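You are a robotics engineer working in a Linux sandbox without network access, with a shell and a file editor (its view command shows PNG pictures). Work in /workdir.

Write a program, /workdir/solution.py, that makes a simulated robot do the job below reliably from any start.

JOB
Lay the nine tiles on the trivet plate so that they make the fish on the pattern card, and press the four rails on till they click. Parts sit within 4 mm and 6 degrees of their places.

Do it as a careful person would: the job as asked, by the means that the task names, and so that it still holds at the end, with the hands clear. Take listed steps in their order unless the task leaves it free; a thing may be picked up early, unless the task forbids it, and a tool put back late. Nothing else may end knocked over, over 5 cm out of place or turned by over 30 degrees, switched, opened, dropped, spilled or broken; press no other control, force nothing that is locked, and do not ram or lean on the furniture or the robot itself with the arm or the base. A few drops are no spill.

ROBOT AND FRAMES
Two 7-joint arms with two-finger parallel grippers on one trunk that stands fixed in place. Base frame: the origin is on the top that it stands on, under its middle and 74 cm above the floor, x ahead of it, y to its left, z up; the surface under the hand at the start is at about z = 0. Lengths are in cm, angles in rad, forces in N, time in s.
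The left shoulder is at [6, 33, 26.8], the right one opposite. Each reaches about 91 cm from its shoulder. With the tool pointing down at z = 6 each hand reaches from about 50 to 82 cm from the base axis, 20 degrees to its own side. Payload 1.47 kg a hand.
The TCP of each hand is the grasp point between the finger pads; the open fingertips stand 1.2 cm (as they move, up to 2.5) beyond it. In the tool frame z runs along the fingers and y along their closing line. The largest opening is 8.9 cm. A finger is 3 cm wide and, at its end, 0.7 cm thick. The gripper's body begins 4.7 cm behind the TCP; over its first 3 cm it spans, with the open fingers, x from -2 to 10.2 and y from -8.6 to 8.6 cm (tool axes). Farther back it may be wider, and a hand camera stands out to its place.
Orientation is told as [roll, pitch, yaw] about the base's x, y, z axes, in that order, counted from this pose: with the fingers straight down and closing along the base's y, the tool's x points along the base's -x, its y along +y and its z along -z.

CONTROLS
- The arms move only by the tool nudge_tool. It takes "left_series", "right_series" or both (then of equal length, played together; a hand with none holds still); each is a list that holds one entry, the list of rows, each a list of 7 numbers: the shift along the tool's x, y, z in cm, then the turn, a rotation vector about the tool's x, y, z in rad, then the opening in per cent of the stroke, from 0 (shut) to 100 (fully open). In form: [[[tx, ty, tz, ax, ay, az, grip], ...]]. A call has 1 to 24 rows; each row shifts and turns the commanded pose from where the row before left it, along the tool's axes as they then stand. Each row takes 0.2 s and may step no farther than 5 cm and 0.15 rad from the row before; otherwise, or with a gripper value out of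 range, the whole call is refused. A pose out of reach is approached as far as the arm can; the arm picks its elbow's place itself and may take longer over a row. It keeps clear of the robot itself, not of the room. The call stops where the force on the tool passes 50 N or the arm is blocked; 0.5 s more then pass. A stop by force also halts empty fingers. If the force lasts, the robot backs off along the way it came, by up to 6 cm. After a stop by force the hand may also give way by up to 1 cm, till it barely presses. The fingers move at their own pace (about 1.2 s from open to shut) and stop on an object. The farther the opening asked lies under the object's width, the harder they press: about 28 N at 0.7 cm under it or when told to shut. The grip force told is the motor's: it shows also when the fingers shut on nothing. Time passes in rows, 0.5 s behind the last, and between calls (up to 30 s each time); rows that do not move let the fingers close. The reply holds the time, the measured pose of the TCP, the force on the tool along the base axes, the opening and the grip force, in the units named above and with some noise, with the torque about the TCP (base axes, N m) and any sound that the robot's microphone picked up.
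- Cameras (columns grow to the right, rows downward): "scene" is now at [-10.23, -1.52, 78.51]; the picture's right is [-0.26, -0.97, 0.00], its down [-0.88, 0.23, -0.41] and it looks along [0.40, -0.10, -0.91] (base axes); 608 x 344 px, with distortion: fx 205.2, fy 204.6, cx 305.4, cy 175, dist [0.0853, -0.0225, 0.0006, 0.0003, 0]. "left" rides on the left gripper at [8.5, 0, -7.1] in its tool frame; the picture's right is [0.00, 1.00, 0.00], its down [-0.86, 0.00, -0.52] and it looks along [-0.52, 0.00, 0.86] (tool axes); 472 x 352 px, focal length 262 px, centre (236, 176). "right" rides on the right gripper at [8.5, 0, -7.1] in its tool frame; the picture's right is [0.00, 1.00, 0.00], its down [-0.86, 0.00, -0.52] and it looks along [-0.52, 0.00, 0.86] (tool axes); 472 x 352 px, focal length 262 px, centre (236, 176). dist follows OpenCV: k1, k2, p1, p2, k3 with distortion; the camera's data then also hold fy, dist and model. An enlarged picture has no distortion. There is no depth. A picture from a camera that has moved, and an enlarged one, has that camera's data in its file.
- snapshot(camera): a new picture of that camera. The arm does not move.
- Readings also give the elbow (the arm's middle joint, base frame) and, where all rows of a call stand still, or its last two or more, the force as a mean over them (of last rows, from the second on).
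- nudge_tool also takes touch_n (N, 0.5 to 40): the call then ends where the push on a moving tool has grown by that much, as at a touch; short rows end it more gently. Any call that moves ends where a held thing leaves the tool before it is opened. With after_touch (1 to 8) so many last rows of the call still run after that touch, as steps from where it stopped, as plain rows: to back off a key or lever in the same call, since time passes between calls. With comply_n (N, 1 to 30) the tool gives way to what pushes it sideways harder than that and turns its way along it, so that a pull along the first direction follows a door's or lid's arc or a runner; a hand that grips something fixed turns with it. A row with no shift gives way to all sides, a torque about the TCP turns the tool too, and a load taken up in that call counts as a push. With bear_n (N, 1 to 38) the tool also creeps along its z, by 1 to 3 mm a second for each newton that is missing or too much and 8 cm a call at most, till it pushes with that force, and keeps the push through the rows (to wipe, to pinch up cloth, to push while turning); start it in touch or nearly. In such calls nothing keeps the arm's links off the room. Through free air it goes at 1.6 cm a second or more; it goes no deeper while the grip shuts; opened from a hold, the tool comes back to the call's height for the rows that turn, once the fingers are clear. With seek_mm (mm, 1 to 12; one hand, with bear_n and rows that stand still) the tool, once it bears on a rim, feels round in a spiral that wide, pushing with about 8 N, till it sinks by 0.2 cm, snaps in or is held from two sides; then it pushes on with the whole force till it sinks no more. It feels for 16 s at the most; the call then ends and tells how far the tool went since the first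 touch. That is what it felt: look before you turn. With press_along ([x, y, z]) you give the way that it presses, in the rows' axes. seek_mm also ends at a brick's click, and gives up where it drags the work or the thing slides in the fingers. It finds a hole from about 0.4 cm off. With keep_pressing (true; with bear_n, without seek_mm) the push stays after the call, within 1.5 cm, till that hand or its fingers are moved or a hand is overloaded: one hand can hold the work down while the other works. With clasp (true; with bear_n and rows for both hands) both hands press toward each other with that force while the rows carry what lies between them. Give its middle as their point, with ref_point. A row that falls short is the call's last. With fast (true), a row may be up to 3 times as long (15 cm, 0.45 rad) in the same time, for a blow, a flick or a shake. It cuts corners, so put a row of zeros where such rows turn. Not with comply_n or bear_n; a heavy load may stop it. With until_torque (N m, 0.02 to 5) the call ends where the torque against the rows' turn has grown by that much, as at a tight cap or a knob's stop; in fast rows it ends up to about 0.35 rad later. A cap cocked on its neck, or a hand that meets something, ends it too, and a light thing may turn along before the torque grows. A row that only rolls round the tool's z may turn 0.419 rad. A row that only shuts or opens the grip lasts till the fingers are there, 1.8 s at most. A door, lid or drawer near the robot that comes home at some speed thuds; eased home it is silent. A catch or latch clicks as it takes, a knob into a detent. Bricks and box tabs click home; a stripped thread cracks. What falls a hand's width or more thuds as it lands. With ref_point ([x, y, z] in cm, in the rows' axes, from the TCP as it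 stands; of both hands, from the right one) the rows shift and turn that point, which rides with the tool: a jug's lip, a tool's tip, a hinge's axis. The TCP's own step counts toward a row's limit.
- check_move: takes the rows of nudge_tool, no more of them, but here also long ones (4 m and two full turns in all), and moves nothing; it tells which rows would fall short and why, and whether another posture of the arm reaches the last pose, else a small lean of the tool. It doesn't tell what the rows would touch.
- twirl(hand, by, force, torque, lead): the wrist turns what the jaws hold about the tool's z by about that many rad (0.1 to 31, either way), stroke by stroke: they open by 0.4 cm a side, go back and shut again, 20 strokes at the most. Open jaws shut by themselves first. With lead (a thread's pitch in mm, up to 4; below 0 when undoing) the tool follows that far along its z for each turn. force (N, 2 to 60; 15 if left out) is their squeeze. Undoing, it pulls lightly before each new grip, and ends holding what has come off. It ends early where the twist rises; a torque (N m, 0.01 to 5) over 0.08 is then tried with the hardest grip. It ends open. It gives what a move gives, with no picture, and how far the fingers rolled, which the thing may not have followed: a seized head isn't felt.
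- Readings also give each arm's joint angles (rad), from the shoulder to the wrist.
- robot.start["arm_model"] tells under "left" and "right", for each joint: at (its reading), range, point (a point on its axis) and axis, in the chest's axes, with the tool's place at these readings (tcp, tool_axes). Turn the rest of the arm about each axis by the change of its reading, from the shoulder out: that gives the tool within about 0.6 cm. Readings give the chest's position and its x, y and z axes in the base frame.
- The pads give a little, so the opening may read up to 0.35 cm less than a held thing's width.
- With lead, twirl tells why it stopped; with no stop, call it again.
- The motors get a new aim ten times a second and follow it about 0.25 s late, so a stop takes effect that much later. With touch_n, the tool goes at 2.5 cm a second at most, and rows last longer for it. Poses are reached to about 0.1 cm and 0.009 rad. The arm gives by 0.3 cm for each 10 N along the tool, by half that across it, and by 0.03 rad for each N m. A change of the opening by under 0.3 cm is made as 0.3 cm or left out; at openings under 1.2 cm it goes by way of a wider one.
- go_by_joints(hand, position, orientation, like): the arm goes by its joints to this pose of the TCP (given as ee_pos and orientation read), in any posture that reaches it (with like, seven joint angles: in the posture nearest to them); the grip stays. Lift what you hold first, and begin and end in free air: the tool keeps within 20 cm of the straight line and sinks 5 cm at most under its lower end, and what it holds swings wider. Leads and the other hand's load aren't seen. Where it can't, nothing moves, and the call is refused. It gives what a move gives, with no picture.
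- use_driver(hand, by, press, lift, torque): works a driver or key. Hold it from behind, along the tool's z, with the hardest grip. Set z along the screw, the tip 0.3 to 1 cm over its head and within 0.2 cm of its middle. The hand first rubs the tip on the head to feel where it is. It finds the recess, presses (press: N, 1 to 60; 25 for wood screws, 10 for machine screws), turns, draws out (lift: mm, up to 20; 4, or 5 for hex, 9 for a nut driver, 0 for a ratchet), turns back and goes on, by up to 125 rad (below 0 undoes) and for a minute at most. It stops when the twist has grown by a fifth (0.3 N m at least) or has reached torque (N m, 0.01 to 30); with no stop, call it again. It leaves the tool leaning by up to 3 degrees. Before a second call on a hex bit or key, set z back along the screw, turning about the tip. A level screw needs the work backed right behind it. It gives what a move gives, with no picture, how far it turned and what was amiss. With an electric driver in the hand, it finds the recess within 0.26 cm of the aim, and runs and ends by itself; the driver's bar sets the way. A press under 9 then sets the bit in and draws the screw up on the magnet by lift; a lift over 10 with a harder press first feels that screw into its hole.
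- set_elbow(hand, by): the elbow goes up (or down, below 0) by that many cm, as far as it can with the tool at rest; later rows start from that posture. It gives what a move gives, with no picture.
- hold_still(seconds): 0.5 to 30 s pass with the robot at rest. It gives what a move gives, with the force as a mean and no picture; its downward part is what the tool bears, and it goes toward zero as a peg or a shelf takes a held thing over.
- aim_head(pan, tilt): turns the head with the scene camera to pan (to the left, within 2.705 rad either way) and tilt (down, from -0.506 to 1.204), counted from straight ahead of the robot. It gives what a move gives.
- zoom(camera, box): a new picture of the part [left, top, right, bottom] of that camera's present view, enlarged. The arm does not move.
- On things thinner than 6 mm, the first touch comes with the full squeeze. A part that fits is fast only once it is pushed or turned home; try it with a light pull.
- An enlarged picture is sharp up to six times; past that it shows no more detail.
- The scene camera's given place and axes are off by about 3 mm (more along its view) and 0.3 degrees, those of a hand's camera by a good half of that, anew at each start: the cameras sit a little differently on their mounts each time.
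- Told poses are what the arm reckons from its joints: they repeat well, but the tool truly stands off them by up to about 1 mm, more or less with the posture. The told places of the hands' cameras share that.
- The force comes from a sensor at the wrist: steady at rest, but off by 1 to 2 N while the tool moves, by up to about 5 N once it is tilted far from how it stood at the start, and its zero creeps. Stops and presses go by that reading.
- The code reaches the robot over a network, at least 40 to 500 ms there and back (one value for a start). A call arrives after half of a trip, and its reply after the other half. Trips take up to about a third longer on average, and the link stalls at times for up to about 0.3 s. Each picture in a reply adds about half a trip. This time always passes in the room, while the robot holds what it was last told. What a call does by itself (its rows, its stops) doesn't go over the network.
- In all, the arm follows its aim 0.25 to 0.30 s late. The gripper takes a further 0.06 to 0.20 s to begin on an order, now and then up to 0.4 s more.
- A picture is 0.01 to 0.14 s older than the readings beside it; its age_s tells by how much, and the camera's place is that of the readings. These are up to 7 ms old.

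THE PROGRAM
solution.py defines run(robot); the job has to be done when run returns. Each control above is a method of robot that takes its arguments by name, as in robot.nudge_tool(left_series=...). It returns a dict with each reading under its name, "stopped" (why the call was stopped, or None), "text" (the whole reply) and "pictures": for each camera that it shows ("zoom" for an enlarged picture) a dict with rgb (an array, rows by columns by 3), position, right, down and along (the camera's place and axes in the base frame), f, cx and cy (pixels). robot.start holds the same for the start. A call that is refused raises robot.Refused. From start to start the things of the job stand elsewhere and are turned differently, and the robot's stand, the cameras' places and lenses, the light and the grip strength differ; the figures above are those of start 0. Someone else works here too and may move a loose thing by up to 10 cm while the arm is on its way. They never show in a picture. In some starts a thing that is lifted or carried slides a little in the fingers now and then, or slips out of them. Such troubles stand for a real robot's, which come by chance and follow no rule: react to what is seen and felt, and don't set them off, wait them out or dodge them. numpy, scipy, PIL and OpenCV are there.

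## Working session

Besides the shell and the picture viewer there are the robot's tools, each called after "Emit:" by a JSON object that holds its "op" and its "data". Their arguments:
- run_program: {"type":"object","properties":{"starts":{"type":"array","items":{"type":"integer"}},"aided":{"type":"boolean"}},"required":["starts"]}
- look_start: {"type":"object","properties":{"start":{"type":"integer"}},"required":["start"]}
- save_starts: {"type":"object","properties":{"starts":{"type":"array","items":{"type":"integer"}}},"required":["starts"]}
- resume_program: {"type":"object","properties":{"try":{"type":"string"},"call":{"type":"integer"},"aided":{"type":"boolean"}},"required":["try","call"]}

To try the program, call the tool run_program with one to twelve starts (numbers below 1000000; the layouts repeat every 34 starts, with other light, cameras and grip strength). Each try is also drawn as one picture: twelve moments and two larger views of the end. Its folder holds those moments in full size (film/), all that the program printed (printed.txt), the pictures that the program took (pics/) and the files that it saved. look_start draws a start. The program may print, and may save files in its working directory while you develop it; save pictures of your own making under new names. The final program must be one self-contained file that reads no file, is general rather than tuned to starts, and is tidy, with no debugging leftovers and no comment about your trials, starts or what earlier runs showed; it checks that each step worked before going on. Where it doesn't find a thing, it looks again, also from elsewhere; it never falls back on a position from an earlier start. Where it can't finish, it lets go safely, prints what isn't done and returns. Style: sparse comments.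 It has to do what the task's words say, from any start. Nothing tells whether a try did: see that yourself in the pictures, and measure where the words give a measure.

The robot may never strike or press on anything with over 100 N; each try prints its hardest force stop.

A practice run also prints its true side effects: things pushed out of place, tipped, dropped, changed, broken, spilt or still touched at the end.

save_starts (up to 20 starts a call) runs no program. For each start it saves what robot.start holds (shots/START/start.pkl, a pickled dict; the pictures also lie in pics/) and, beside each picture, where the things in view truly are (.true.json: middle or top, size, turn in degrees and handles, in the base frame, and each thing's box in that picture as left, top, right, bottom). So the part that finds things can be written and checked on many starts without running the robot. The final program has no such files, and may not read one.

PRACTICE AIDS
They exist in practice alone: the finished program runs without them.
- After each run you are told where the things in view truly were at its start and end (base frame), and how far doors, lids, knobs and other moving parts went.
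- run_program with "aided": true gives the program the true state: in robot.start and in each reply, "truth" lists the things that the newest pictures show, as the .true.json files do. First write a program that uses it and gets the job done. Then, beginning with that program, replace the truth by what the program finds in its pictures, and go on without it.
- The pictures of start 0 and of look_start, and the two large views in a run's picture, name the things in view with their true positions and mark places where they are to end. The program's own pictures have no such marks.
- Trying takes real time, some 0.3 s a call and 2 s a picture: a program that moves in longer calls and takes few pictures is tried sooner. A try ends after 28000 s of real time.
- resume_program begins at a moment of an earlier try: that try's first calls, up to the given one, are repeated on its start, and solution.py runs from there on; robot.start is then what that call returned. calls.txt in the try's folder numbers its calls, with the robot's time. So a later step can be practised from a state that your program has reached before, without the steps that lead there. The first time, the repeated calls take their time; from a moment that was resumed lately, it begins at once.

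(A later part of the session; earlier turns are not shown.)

```bash
cd /workdir && ls && wc -l src/*.py && cat dev/lifttest.py
```

```text
dev
pics
runs
shots
solution.py
src
start0
tmp
   268 src/10_motion.py
   564 src/20_vision.py
   213 src/30_rig.py
   176 src/40_plan.py
   431 src/50_bench.py
   552 src/60_job.py
  2204 total


def _run(robot):
    import pickle
    if "arm_model" not in robot.start:
        robot.start["arm_model"] = pickle.load(open("/workdir/shots/77/start.pkl", "rb"))["arm_model"]
    job = Job(robot)
    rig, bench = job.rig, job.bench
    bench.room.place_card(np.array([63.1, -2.5, np.radians(-44)]))
    bench.plate, bench.plate_known = np.array([40.0, -16.16, -0.923]), True
    bench.working, bench.calibrated = {"right"}, {"right"}
    rig.grip["right"] = 0
    q = compose(bench.plate, SEATS[0][1])
    part = Part(np.r_[q[:2], LAID_TOP], turn3(q[2]), rail=0)
    part.seat = SEATS[0][1]
    bench.parts.append(part)
    outward = np.r_[turn2(bench.plate[2]) @ part.seat[:2] / PIN_LINE, 0]
    for force in (5, 7, 10):
        opening = 6.5
        begin = np.r_[bench.plate[:2], PLATE_TOP + 0.12 + tip_length(opening)] + (PLATE_HALF + FINGER_HALF + 0.4) * outward
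        yaw = np.arctan2(outward[1], outward[0])
        hand = bench.reach([(begin + 4.5 * UP, tool_axes(yaw + turn)) for turn in (0, np.pi)], 0.7, opening, drop=4.5)
        R = rig.pose(hand)[1]
        rig.glide(hand, [(begin + 1.4 * UP, R)])
        rig.feel(hand, -1.4 * UP)
        along = (R.T @ -outward).tolist()
        def show(s):
            _print(s, ((rig.pose(hand)[0] - begin) @ np.array([outward, UP]).T).round(2), (np.array(rig.state[hand + "_contact_force"]) @ np.array([outward, UP]).T).round(1), rig.reply["stopped"])
        show("down")
        rig.nudge(hand, [[0, 0, 0, 0, 0, 0, rig.grip[hand]]] * 8, bear_n=force, press_along=along)
        show("bear")
        for k in range(4):
            rig.nudge(hand, rig.rows(hand, [(rig.pose(hand)[0] + 0.45 * UP, R)], 0.1), bear_n=force, press_along=along)
            show("up")
            rig.look(hand)
        rig.shift(hand, 0.5 * outward + 0.2 * UP)
        rig.shift(hand, 4 * UP)
        hand = job.touch(part)
        _print(force, "height", job.tip_height(hand))
        high = job.tip_height(hand) > 0.7
        rig.shift(hand, 3 * UP)
        if high:
            break
    bench.view_plate(range(4), HANDS)
```

```bash
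cd /workdir && cat src/60_job.py
```

```text
class Job:
    def __init__(self, robot):
        self.rig = Rig(robot)
        self.bench = Bench(self.rig)
        self.held = None
        self.trail = []
        self.tries = Counter()

    def takes(self, part, grips, stand_in=None):
        return self.bench.planner.takes(stand_in or part, grips, lambda points: self.bench.distance(points, part))

    def laying_grips(self, part, goal):
        """Upright grips, as deep as the fingers' room at the goal allows."""
        grips = []
        for turn in part.turns:
            deep = part.grip(DEEP, turn)
            tips = fingertips(*tool_for(deep, goal, LAID_TOP), part.width + 0.6, tip_length(part.width))
            roomy = part.rail is None and self.bench.distance(tips, part).min() > 0.2
            grips.append(deep if roomy else part.grip(SHALLOW, turn))
        return grips

    def resting_places(self, part):
        """Free poses on the open table, the likeliest first."""
        bench = self.bench
        yaws = part.pose[2] + np.arange(1 if part.rail is None else 4) * np.pi / 4
        poses = np.array(list(itertools.product(range(18, 62, 3), range(-48, 49, 3), yaws)))
        poses = poses[bench.off_table(poses) < 0]
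        rims = np.array([placed(pose, part.rim()) for pose in poses])
        free = bench.distance(rims.reshape(-1, 3) + 0.5 * UP, part).reshape(len(poses), -1).min(1) - 3 * part.on_edge
        room = np.minimum(bench.room.fixed_distance(rims).min(1), 18)
        cost = 0.05 * np.linalg.norm(poses[:, :2] - part.centre[:2], axis=1) - room - np.minimum(free, 4)
        chosen = []
        for i in np.argsort(cost):
            if free[i] > 2.0 and all(np.linalg.norm(poses[i, :2] - c[:2]) > 8 for c in chosen):
                chosen.append(poses[i])
        return chosen[:12]

    def staging_plan(self, part, goals, least):
        """A plan that brings the part to a place from where it is easier to lay, or None."""
        planner = self.bench.planner
        takes = self.takes(part, part.any_grips())
        takes = sorted(takes, key=lambda take: take.cost + 3 * max(2.5 - take.margin, 0))[:60]
        best = None
        for pose in self.resting_places(part) if takes else []:
            stand_in = Part(np.r_[pose[:2], THICKNESS], turn3(pose[2]), part.tile, part.rail)
            onward = planner.plans(stand_in, self.takes(part, self.laying_grips(stand_in, goals[0]), stand_in), goals, LAID_TOP)
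            if not onward or onward[0].margin < least:
                continue
            there = planner.routes(part, takes, [pose + [0, 0, turn] for turn in part.turns], part.thickness)
            if there and there[0].margin > least:
                best, least = there[0], min(there[0].margin, onward[0].margin) + 0.3
                if least > min(2.0, max(take.margin for take in takes)):
                    break
        return best

    def choose_plan(self, part, goals):
        """A plan that leads to one of the goals, or to a better place where that is tight; or None."""
        flat = part.lies_on(0) and not part.on_edge and not self.bench.over_plate(part)
        takes = self.takes(part, self.laying_grips(part, goals[0])) if flat else []
        plan = next(iter(self.bench.planner.routes(part, takes, goals, LAID_TOP) if takes else []), None)
        staging = None
        if plan is None or plan.margin < 1.5:
            staging = self.staging_plan(part, goals, -0.3 if plan is None else plan.margin + 0.4)
        elif plan.cost > 6:
            staging = self.staging_plan(part, goals, 1.5)
            staging = staging if staging and staging.cost < plan.cost - 2 else None
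        print("DEV plan", part.name, part.centre.round(1), plan and (plan.hand, round(float(plan.cost), 1), round(float(plan.margin), 1), plan.bend), "t", self.rig.state["t"])  # DEV
        print("DEV STAGING", staging.goal.round(1), staging.hand, round(staging.cost, 1), round(staging.margin, 1), np.arccos(-staging.grip.axes[2, 2]).round(2), staging.grip.offset.round(1)) if staging else 0  # DEV
        return staging or plan

    def fetch(self, part):
        """Carries a part over its seat and gives that seat; or only to a better place, and gives None."""
        bench = self.bench
        seats = bench.seats(part)
        goals = [compose(bench.plate, seat) for seat in seats]
        plan = self.choose_plan(part, goals)
        misses = sum(np.linalg.norm(at[:2] - part.centre[:2]) < 1.5 for _, at, _ in bench.planner.missed)
        if (plan is None or plan.margin < 0.7 or misses > 2) and self.drag(part):
            return None
        if plan is None:
            bench.forget(part, part.centre)
            raise Setback(f"no way was found to bring {part.name} to its place")
        if not self.take(part, plan):
            return None
        self.carry(plan)
        seat = next((seat for seat, goal in zip(seats, goals) if goal is plan.goal), None)
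        if seat is None:
            self.put_down(plan.goal)
        return seat

    def holds(self):
        part, hand, _ = self.held
        return abs(self.rig.opening(hand) - part.width + 0.1) < 0.45

    def check_hold(self):
        if not self.holds():
            raise Setback(f"{self.held[0].name} is not in the fingers")

    def approach(self, part, plan, opening):
        """Hovers over a part and measures it anew; False if it lies too far from where the plan has it."""
        rig, bench, hand = self.rig, self.bench, plan.hand
        if hand not in bench.calibrated:
            bench.calibrate(hand)
        bench.use(hand)
        bench.planner.missed.append((hand, *part.tool(plan.grip)))
        rig.set_opening(hand, opening)
        rig.travel(hand, plan.hover)
        centre, axes, width = part.centre, part.axes, part.width
        if not bench.refind(rig.look(hand), part):
            raise Setback(f"{part.name} is not where it was seen")
        shift, turn = part.centre - centre, Rotation.from_matrix(part.axes @ axes.T).magnitude()
        print("DEV refind", shift.round(2), round(turn, 2), np.degrees(part.axes[2, :2]).round(1))  # DEV
        near = np.linalg.norm(shift) < np.clip(plan.margin, 0.4, 1.8) and abs(shift[2]) < 0.3 and turn < 0.1
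        if near or np.linalg.norm(shift[:2]) > 0.4:
            bench.planner.missed.pop()
        return not bench.adopt(part) and near and width == part.width

    def way_out(self, part):
        """The short straight shift that gives a part the most room, or None."""
        bench = self.bench
        ways = np.array([length * unit(a) for length in (0, 2, 3.5, 5.5) for a in np.arange(16) * np.pi / 8])
        rim = part.centre + part.rim() @ part.axes.T - 0.5 * UP
        rims = rim + at_height(np.linspace(0, ways, 5), 0)[:, :, None]
        free = bench.distance(rims.reshape(-1, 3), part).reshape(rims.shape[:3]).min(-1)
        room = bench.room.fixed_distance(rims).min(-1)
        gain = np.minimum(room[-1], 8) + 3 * np.minimum(free[-1], 2) - 0.1 * np.linalg.norm(ways, axis=1)
        blocked = np.minimum(free, room).min(0) < min(free[0, 0], room[0, 0], 0.6) - 0.15
        gain[blocked | (bench.off_table(part.centre[:2] + ways) > max(bench.off_table(part.centre), 0) + 1.5)] = -np.inf
        return ways[gain.argmax()] if gain.max() > gain[0] + 0.7 else None

    def drag(self, part):
        """Draws a part that is hard to get round into the open, with the fingertips on its top. False if that is no use."""
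        rig, bench = self.rig, self.bench
        way = None if part.on_edge else self.way_out(part)
        plan = way is not None and bench.planner.drag(part, way)
        if not plan:
            return False
        print("DEV DRAG", part.name, way.round(1), plan.hand, round(plan.margin, 1), plan.grip.axes[:, 2].round(2))  # DEV
        openings = [o for o in (5, 3.5, 2) if bench.planner.margins(plan.hand, plan.hover, o)[0] > min(plan.margin, 1)]
        if self.approach(part, plan, max(openings, default=0)):
            hand, (p, R) = plan.hand, part.tool(plan.grip)
            bench.planner.missed.append((hand, p, R))
            rig.set_opening(hand, 0)
            rig.glide(hand, [(p + 1.2 * UP, R)])
            if rig.feel(hand, -1.8 * UP):
                rig.bear(hand, 7, rig.rows(hand, [(rig.pose(hand)[0] + np.r_[way, 0], R)], 0.3))
                part.centre = part.centre + np.r_[way, 0]
                bench.charted &= not bench.over_plate(part)
            rig.shift(hand, 3 * UP, 1.0)
        return True

    def take(self, part, plan):
        """Grips a part; False if it lies too far from where the plan has it."""
        rig, bench, hand, width = self.rig, self.bench, plan.hand, part.width
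        if not self.approach(part, plan, width + 1.1):
            return False
        p, R = part.tool(plan.grip)
        bench.planner.missed.append((hand, p, R))
        if bench.distance(fingertips(p, R, width + 1.1, tip_length(width)), part).min() < 0.15:
            rig.set_opening(hand, width + 0.6)
        rig.glide(hand, [(p - 3 * R[:, 2], R), (p - 1.4 * R[:, 2], R)])
        rig.feel(hand, p - rig.pose(hand)[0])
        at, axes = rig.pose(hand)
        if at[2] > p[2] + 0.35:
            print("DEV short", rig.reply["stopped"], (at - p).round(2), rig.state[hand + "_contact_force"])  # DEV
            raise Setback(f"the fingers did not get down round {part.name}")
        self.held = part, hand, Grip(part.axes.T @ (at - part.centre), part.axes.T @ axes)
        self.trail = [(at, axes)]
        rig.set_opening(hand, width - 0.8)
        print("DEV gripped", rig.opening(hand), rig.state[hand + "_gripper_force"], (at - p).round(2), "depth", round(tip_length(width) - self.held[2].offset[2], 2))  # DEV
        self.check_hold()
        bench.planner.missed.pop()
        return True

    def carry(self, plan):
        part, hand, _ = self.held
        p, R = self.trail[0]
        way = carry_way(part.pose, plan.goal, plan.spin, plan.bend)
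        tops = np.maximum(CARRY_GAP + part.thickness, part.centre[2] + 2.2 - 0.2 * np.arange(len(way)))
        tops[-1] = CARRY_GAP + part.thickness
        self.trail += [(p + 1.5 * UP, R), *zip(*tool_for(plan.grip, way, tops))]
        stopped = self.rig.glide(hand, self.trail[1:])
        print("DEV carry stopped", stopped, self.rig.pose(hand)[0].round(1)) if stopped else 0  # DEV
        self.check_hold()
        if stopped or np.linalg.norm(self.rig.pose(hand)[0] - self.trail[-1][0]) > 1.0:
            raise Setback(f"{part.name} could not be carried: {stopped}")

    def let_go(self):
        part, hand, _ = self.held
        self.rig.set_opening(hand, max(part.width, self.rig.opening(hand)) + 0.6)
        self.held = None
        p, R = self.rig.pose(hand)
        self.rig.glide(hand, [(p - 1.5 * R[:, 2], R), (p - 1.5 * R[:, 2] + 3.5 * UP, R)])

    def tipping_pose(self, pose):
        """The tool's pose that leans a rail on edge past its tipping point, and where the rail then comes to lie."""
        part, hand, grip = self.held
        options = []
        for side in (-1, 1):
            edge = np.array([0, side * THICKNESS / 2, -RAIL_WIDTH])
            axes = turn3(pose[2]) @ Rotation.from_rotvec([-side * 0.68, 0, 0]).as_matrix()
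            p, R = placed(pose, edge * [1, 1, 0] + UP) + axes @ (grip.offset - edge), axes @ grip.axes
            q, reached = self.rig.room.arms[hand].inverse(self.rig.room.joints[hand][None], p, R, 20)
            margin = self.bench.planner.margins(hand, q, part.width)[0] if reached[0] else -1
            options.append((margin, (p, R), compose(pose, (0, side * (THICKNESS + RAIL_WIDTH) / 2, 0))))
        margin, tool, landing = max(options, key=lambda option: option[0])
        if margin < 0.3:
            raise Setback("there is no room to lay a rail flat")
        return tool, landing

    def put_down(self, pose):
        part, hand, grip = self.held
        tool = tool_for(grip, pose, THICKNESS + 1.5)
        if part.on_edge:
            tool, pose = self.tipping_pose(pose)
        self.rig.glide(hand, [tool])
        self.rig.feel(hand, -1.9 * UP)
        self.check_hold()
        self.let_go()
        part.on_edge = False
        part.lay(pose, THICKNESS)

    def recover(self):
        """Empties the hand after a setback: what it still holds goes back the way it came."""
        if self.held is None:
            return
        rig, (part, hand, grip) = self.rig, self.held
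        if self.holds() and len(self.trail) > 1:
            p, R = rig.pose(hand)
            k = np.argmin([np.linalg.norm(at - p) + 5 * np.linalg.norm(axes - R) for at, axes in self.trail[1:]]) + 1
            rig.glide(hand, [(np.r_[p[:2], self.trail[k][0][2]], R), *self.trail[k:0:-1]])
        kept = self.holds()
        if kept or rig.opening(hand) > part.width - 0.5:
            rig.feel(hand, (tip_length(part.width) + 0.1 - rig.pose(hand)[0][2]) * UP)
        else:
            rig.shift(hand, 1.5 * UP)
        p, R = rig.pose(hand)
        self.let_go()
        if not kept or np.linalg.norm(p - self.trail[0][0]) > 1:
            self.bench.forget(part, p - R @ grip.axes.T @ grip.offset)
            self.bench.charted = not self.bench.laid()

    def sight_held(self):
        """Measures the plate and the part in the fingers in one picture. Gives the grip as it truly is."""
        bench, (part, hand, grip) = self.bench, self.held
        view = self.rig.look(hand)
        p, R = view.tool
        axes = R @ grip.axes.T
        centre = p - axes @ grip.offset
        whole = view.open.copy()
        view.hide(box_corners(centre, axes, np.r_[-part.half - 0.3, -THICKNESS], np.r_[part.half + 0.3, 0.1]))
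        bench.sight_plate(view, False)
        view.open = whole
        fit = bench.fit(view, part, centre, axes, ANYHOW, 0.75)
        if fit is None and part.rail is None:
            fit = bench.finder.search(view, part.tile, centre[:2], 3)
        if fit is None or fit[1][2, 2] < np.cos(0.2):
            raise Setback(f"{part.name} does not sit well in the fingers")
        free = fit  # DEV
        if fit[1][2, 2] > np.cos(0.06):
            level = turn3(flat_pose(*fit[:2])[2])
            if part.rail is not None and abs(fit[0][2] - centre[2]) < 0.45:
                fit = bench.fit(view, part, view.on_level(view.project(fit[0]), centre[2]), level, LEVEL) or fit
            else:
                fit = bench.fit(view, part, fit[0], level, RAISED, 0.75) or fit
        centre, axes = fit[:2]
        seen = Grip(axes.T @ (p - centre), axes.T @ R)
        print("DEV held", bench.match, (seen.offset - grip.offset).round(2), np.degrees(Rotation.from_matrix(seen.axes @ grip.axes.T).as_rotvec()).round(1), np.degrees(free[1][2, :2]).round(1))  # DEV
        self.held = part, hand, seen
        return seen

    def lower(self, pose):
        """Lowers the held part over a pose on the plate till it touches. Gives how far it then stands above its seat."""
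        rig, (_, hand, grip) = self.rig, self.held
        above = tool_for(grip, compose(self.bench.plate, pose), LAID_TOP + THICKNESS + 0.35)
        rig.glide(hand, [(np.r_[above[0][:2], max(rig.pose(hand)[0][2] - 0.3, above[0][2])], above[1]), above], 1.0)
        rig.settle(hand, *above)
        self.check_hold()
        rig.feel(hand, -(THICKNESS + 0.8) * UP)
        return self.held_height()

    def held_height(self):
        self.check_hold()
        _, hand, grip = self.held
        p, R = self.rig.pose(hand)
        return (p - R @ grip.axes.T @ grip.offset)[2] - LAID_TOP

    def lay_tile(self, part):
        """Lowers a tile a little outside its cell and slides it up to its neighbours."""
        rig, bench = self.rig, self.bench
        cell = self.fetch(part)
        if cell is None:
            return
        grip, hand = self.sight_held(), self.held[1]
        bench.charted = False
        outside = cell + np.r_[0.42 * CELLS[part.tile], 0]
        height = self.lower(outside)
        print("DEV lowered", round(height, 2))  # DEV
        if height > THICKNESS - 0.2:
            raise Setback(f"{part.name} came down on something")
        way = [tool_for(grip, compose(bench.plate, pose), LAID_TOP + height + 0.13) for pose in (outside, cell)]
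        rig.glide(hand, way, 0.15)
        rig.settle(hand, *way[1])
        self.let_go()
        part.lay(compose(bench.plate, cell), LAID_TOP)
        part.seat = cell

    def touch(self, part):
        """Sets the shut fingertips on a laid part. Gives the hand."""
        spot = part.centre
        hand = self.bench.reach([(spot + 6 * UP, tool_axes(part.pose[2] + turn)) for turn in part.turns], 0.7, 0.0, drop=3.8)
        if hand is None:
            raise Setback(f"{part.name} is out of reach")
        self.rig.glide(hand, [(spot + (tip_length(0) + 1.5) * UP, self.rig.pose(hand)[1])])
        self.rig.feel(hand, -2.0 * UP)
        return hand

    def push_tile(self, part, outward, deeper):
        """Pushes a laid tile back into its cell from one side, with the narrow sides of the fingers."""
        rig, bench = self.rig, self.bench
        across = outward[::-1]
        middle = (part.seat[:2] @ outward + TILE_SIDE / 2 + FINGER_HALF) * outward
        middle += relative(bench.plate, part.pose)[:2] @ across * across
        start = bench.excess(part, outward) + 0.35

        def pose(out, side):
            return compose(bench.plate, np.r_[middle + out * outward + side * across, np.arctan2(*outward[::-1])])

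        def room(side, opening):
            tips = [fingertips(np.r_[at[:2], PLATE_TOP + 0.5], tool_axes(at[2]), opening, 0) for at in (pose(start, side), pose(0.5, side))]
            return min(bench.distance(np.vstack(tips), part).min(), 0.4) + 0.03 * (opening - abs(side))

        side, opening = max(itertools.product(np.linspace(-0.6, 0.6, 13), (2.8, 2.0, 1.3)), key=lambda way: room(*way))
        level, over = PLATE_TOP + 0.5 + tip_length(opening), pose(start, side)
        hovers = [(np.r_[over[:2], level + 4.5], tool_axes(over[2] + turn)) for turn in (0, np.pi)]
        hand = room(side, opening) > 0.2 and bench.reach(hovers, 0.7, opening, drop=4.5)
        if not hand:
            raise Setback(f"there is no room to push {part.name}")
        bench.charted = False
        bench.sight_plate(rig.look(hand), False)
        R = rig.pose(hand)[1]
        begin, end = (np.r_[pose(out, side)[:2], level] for out in (start, -deeper))
        print("DEV PUSH", part.name, hand, outward, "excess", round(start - 0.35, 2), "aim", round(-deeper, 2), round(side, 1), opening, "room", round(room(side, opening), 2), "cam out", bool(R[:2, 0] @ unit(over[2]) > 0))  # DEV
        rig.glide(hand, [(begin + 1.2 * UP, R)])
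        rig.settle(hand, begin + 1.2 * UP, R)
        if not rig.feel(hand, -1.2 * UP):
            rig.glide(hand, [(end, R)], 0.1, touch_n=6)
            print("DEV pushed", (10 * (rig.pose(hand)[0] - end)[:2] @ turn2(over[2])).round(1), round(rig.pose(hand)[0][2] - level, 2), rig.reply["stopped"], rig.state[hand + "_contact_force"])  # DEV
        rig.glide(hand, [(np.r_[begin[:2], rig.pose(hand)[0][2]], R), (begin + 3 * UP, R)], 0.6)

    def set_rail(self, part):
        """Lowers a rail onto its pins, a hair outside so that it misses what lies there already."""
        rig, bench = self.rig, self.bench
        seat = self.fetch(part)
        if seat is None:
            return
        hand, outward = self.held[1], seat[:2] / PIN_LINE
        bias = np.clip(bench.beside(seat)[0][0], (0.06, 0.1)[part.rail], 0.1)
        bench.charted = False
        for out, along in ((0, 0), (0.07, 0), (-0.07, 0), (0.13, 0), (0.03, 0.1), (0.03, -0.1)):
            self.sight_held()
            rig.heard_click = False
            height = self.lower(seat + np.r_[(bias + out) * outward + along * unit(seat[2]), 0])
            print("DEV lowered", round(height, 2), round(bias, 2), out, along, rig.state[hand + "_contact_force"])  # DEV
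            if ON_PINS < height < THICKNESS - 0.07:
                was = rig.pose(hand)[0]  # DEV
                rig.nudge(hand, [[0, 0, 0, 0, 0, 0, rig.grip[hand]]] * 8, bear_n=8, comply_n=1.5)
                height = self.held_height()
                print("DEV eased", round(height, 2), "out/along", (10 * (rig.pose(hand)[0] - was)[:2] @ turn2(bench.plate[2]) @ np.array([outward, unit(seat[2])]).T).round(1), rig.state[hand + "_contact_force"], rig.reply["stopped"])  # DEV
            if height < ON_PINS:
                self.let_go()
                part.lay(compose(bench.plate, seat), LAID_TOP)
                part.seat = seat
                return
            rig.shift(hand, (CARRY_GAP - PLATE_TOP - height) * UP, 1.0)
        raise Setback(f"{part.name} does not go onto its pins")

    def tip_height(self, hand):
        """How far the shut fingertips stand above a seated top."""
        return self.rig.pose(hand)[0][2] - tip_length(0) - LAID_TOP

    def rock_rail(self, hand, outward):
        """Rocks a rail that is caught at one end with the fingertips on its top, till it drops on both pins."""
        rig, middle = self.rig, self.rig.pose(hand)[0]
        for out in (0.15, -0.15, 0.3, -0.3, 0.45, -0.45):
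            if self.tip_height(hand) < DROPPED:
                return
            p, R = rig.pose(hand)
            rig.bear(hand, 6, rig.rows(hand, [(np.r_[middle[:2] + out * outward, p[2]], R)], 0.05))
            rig.bear(hand, 6)
            print("DEV rocked", out, round((rig.pose(hand)[0] - middle)[:2] @ outward, 2), round(self.tip_height(hand), 2), rig.state[hand + "_contact_force"], rig.reply["stopped"])  # DEV

    def press_rail(self, part):
        """Presses a rail till it snaps home; failing that, compares its top with the tiles'."""
        rig, bench = self.rig, self.bench
        hand = self.touch(part)
        bench.charted = False
        start = self.tip_height(hand)  # DEV
        self.rock_rail(hand, turn2(bench.plate[2]) @ part.seat[:2] / PIN_LINE)
        if abs(self.tip_height(hand)) > DROPPED:
            part.seat = None
            bench.forget(part, part.centre)
            raise Setback(f"{part.name} does not sit on its pins")
        for force in (8, 16, 24, 30, 36):
            rig.nudge(hand, [[0] * 7] * 5, bear_n=force, comply_n=4)
            print("DEV press", force, round(start, 2), round(self.tip_height(hand), 2), rig.state[hand + "_contact_force"], rig.reply.get("heard"))  # DEV
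            if rig.heard_click and force >= 24:
                break
        part.clicked, rig.heard_click = rig.heard_click, False
        end = self.tip_height(hand)
        rig.shift(hand, 2.5 * UP, 1.0)
        if not part.clicked:
            beside = min((tile for tile in bench.laid() if tile.rail is None), key=lambda t: np.linalg.norm(t.centre - part.centre))
            other = self.touch(beside)
            print("DEV tile level", round(self.tip_height(other), 2), round(end, 2))  # DEV
            part.clicked = other == hand and end < self.tip_height(other) + 0.04
            rig.shift(other, 2.5 * UP, 1.0)

    def centre_tile(self, part):
        """Draws a framed tile to the middle of its place, with the fingertips on its top."""
        rig, way = self.rig, np.r_[-self.bench.stray(part), 0]
        self.bench.charted = False
        hand = self.touch(part)
        rig.bear(hand, 7)
        goal = rig.pose(hand)[0] + way
        for _ in range(4):
            p, R = rig.pose(hand)
            left = (goal - p) * [1, 1, 0]
            print("DEV CENTRE", part.tile, (10 * way[:2] @ turn2(self.bench.plate[2])).round(1), "left", (10 * left[:2] @ turn2(self.bench.plate[2])).round(1), rig.state[hand + "_contact_force"], rig.reply["stopped"])  # DEV
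            if left @ way < 0.15 * way @ way or rig.bear(hand, 7, rig.rows(hand, [(p + left, R)], 0.05)):
                break
        rig.shift(hand, 2.5 * UP, 1.0)

    def sweep(self, seat):
        """Tips over a rail that leans on the pins of a seat, with the shut fingertips passing just above them."""
        rig, bench = self.rig, self.bench
        outward = turn2(bench.plate[2]) @ seat[:2] / PIN_LINE
        spot = Part(np.r_[bench.plate[:2] + PITCH * outward, LAID_TOP + 0.3], turn3(bench.plate[2]))
        plan = bench.planner.drag(spot, 7.5 * outward)
        if not plan:
            raise Setback("there is no room to clear the pins")
        hand, (p, R) = plan.hand, spot.tool(plan.grip)
        print("DEV SWEEP", seat, hand, round(plan.margin, 1))  # DEV
        bench.use(hand)
        rig.set_opening(hand, 0)
        rig.travel(hand, plan.hover)
        bench.charted = False
        rig.glide(hand, [(p + 3 * UP, R)])
        if not rig.feel(hand, -3 * UP):
            rig.shift(hand, np.r_[plan.goal, 0], 0.3, touch_n=6)
            print("DEV swept", (rig.pose(hand)[0] - p).round(1), rig.reply["stopped"])  # DEV
        rig.shift(hand, 3 * UP, 1.0)

    def sweeps(self):
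        """Steps that clear an empty seat where a rail stays out of sight."""
        bench = self.bench
        if self.tries["survey", len(bench.laid())] and bench.leads and sum(part.rail is not None for part in bench.parts) < 4:
            for number, (_, seat) in enumerate(SEATS):
                if bench.rail_on(seat) is None and np.linalg.norm(compose(bench.plate, seat)[:2] - bench.leads[-1]) < 4.5:
                    yield ("sweep", number, self.tries["survey", len(bench.laid())] // 3), 1, self.sweep, (seat,)

    def pushes(self, seat, limit):
        """Steps that push back the tiles which stand too far into the room of the next part."""
        for excess, tile, outward in self.bench.beside(seat):
            what = "push", tile.tile, *outward
            if excess > limit:
                yield what, 6, self.push_tile, (tile, outward, min(0.02 + 0.05 * self.tries[what], 0.15))

    def steps(self):
        """What is to be done, the most pressing first, as (what, how often it may be tried, step, arguments)."""
        bench = self.bench
        if bench.finder is None:
            yield "card", 3, bench.read_card, ()
            return
        if bench.plate_known:
            yield from self.sweeps()
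        if bench.missing():
            yield ("survey", len(bench.laid())), 12, bench.survey, ()
        if not bench.plate_known:
            return
        if not bench.charted:
            yield ("chart", len(bench.laid())), 40, bench.chart, ()
        for part in sorted(filter(bench.over_plate, bench.loose()), key=lambda part: -part.centre[2]):
            yield ("clear", part.name, len(bench.laid())), 10, self.fetch, (part,)
        for index in TILE_ORDER:
            part = bench.tile(index)
            if part is not None and part.seat is None:
                yield from self.pushes(cell_of(part), 0.24)
                yield ("lay", index), 16, self.lay_tile, (part,)
        for number, (kind, seat) in enumerate(SEATS) if sum(part.rail is None for part in bench.laid()) == 9 else ():
            part = bench.rail_on(seat)
            spare = [rail for rail in bench.loose() if rail.rail == kind]
            if part is not None and not part.clicked:
                yield ("press", number), 4, self.press_rail, (part,)
            elif part is None and spare:
                goal = compose(bench.plate, seat)[:2]
                part = min(spare, key=lambda rail: np.linalg.norm(rail.centre[:2] - goal))
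                yield from self.pushes(seat, 0.11 if self.tries["set", number] < 3 else 0.04)
                yield ("set", number), 16, self.set_rail, (part,)
        if sum(part.clicked for part in bench.laid()) == 4:
            strays = {part: np.linalg.norm(bench.stray(part)) for part in bench.laid() if part.rail is None}
            for part in sorted(strays, key=strays.get, reverse=True):
                if strays[part] > STRAY_LIMIT:
                    yield ("centre", part.tile), 3, self.centre_tile, (part,)

    def work(self):
        while True:
            chosen = next((step for step in self.steps() if self.tries[step[0]] < step[1]), None)
            if chosen is None:
                return
            what, _, step, arguments = chosen
            self.tries[what] += 1
            if self.rig.state["t"] > 2200: return print("DEV OUT OF TIME")  # DEV
            try:
                step(*arguments)
            except (Setback, ValueError, cv2.error) as setback:
                print(f"Setback: {setback}.")
                print("DEV SETBACK", setback, self.rig.state["t"], "" if type(setback) is Setback else "CRASH" + __import__("traceback").format_exc())  # DEV
                self.recover()

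    def undone(self):
        bench = self.bench
        left = []
        for index in range(9):
            part = bench.tile(index)
            if part is None or part.seat is None:
                left.append(f"tile {index + 1} is not laid")
            elif np.linalg.norm(bench.stray(part)) > 0.4 or abs(relative(bench.plate, part.pose)[2]) > 0.1:
                left.append(f"tile {index + 1} lies off its place")
        rails = sum(part.clicked for part in bench.laid())
        return left + ([f"{4 - rails} of the rails are not pressed on"] if rails < 4 else [])

    def withdraw(self):
        if self.held:
            self.let_go()
        if self.bench.room.card is not None:
            self.bench.use(None)

    def run(self):
        for stage in (self.work, self.withdraw):
            try:
                stage()
            except Setback as setback:
                print(f"Stopped: {setback}.")
        left = self.undone()
        print(f"Not done: {'; '.join(left)}." if left else "The fish is laid and the four rails are pressed on.")


def run(robot):
    Job(robot).run()
```

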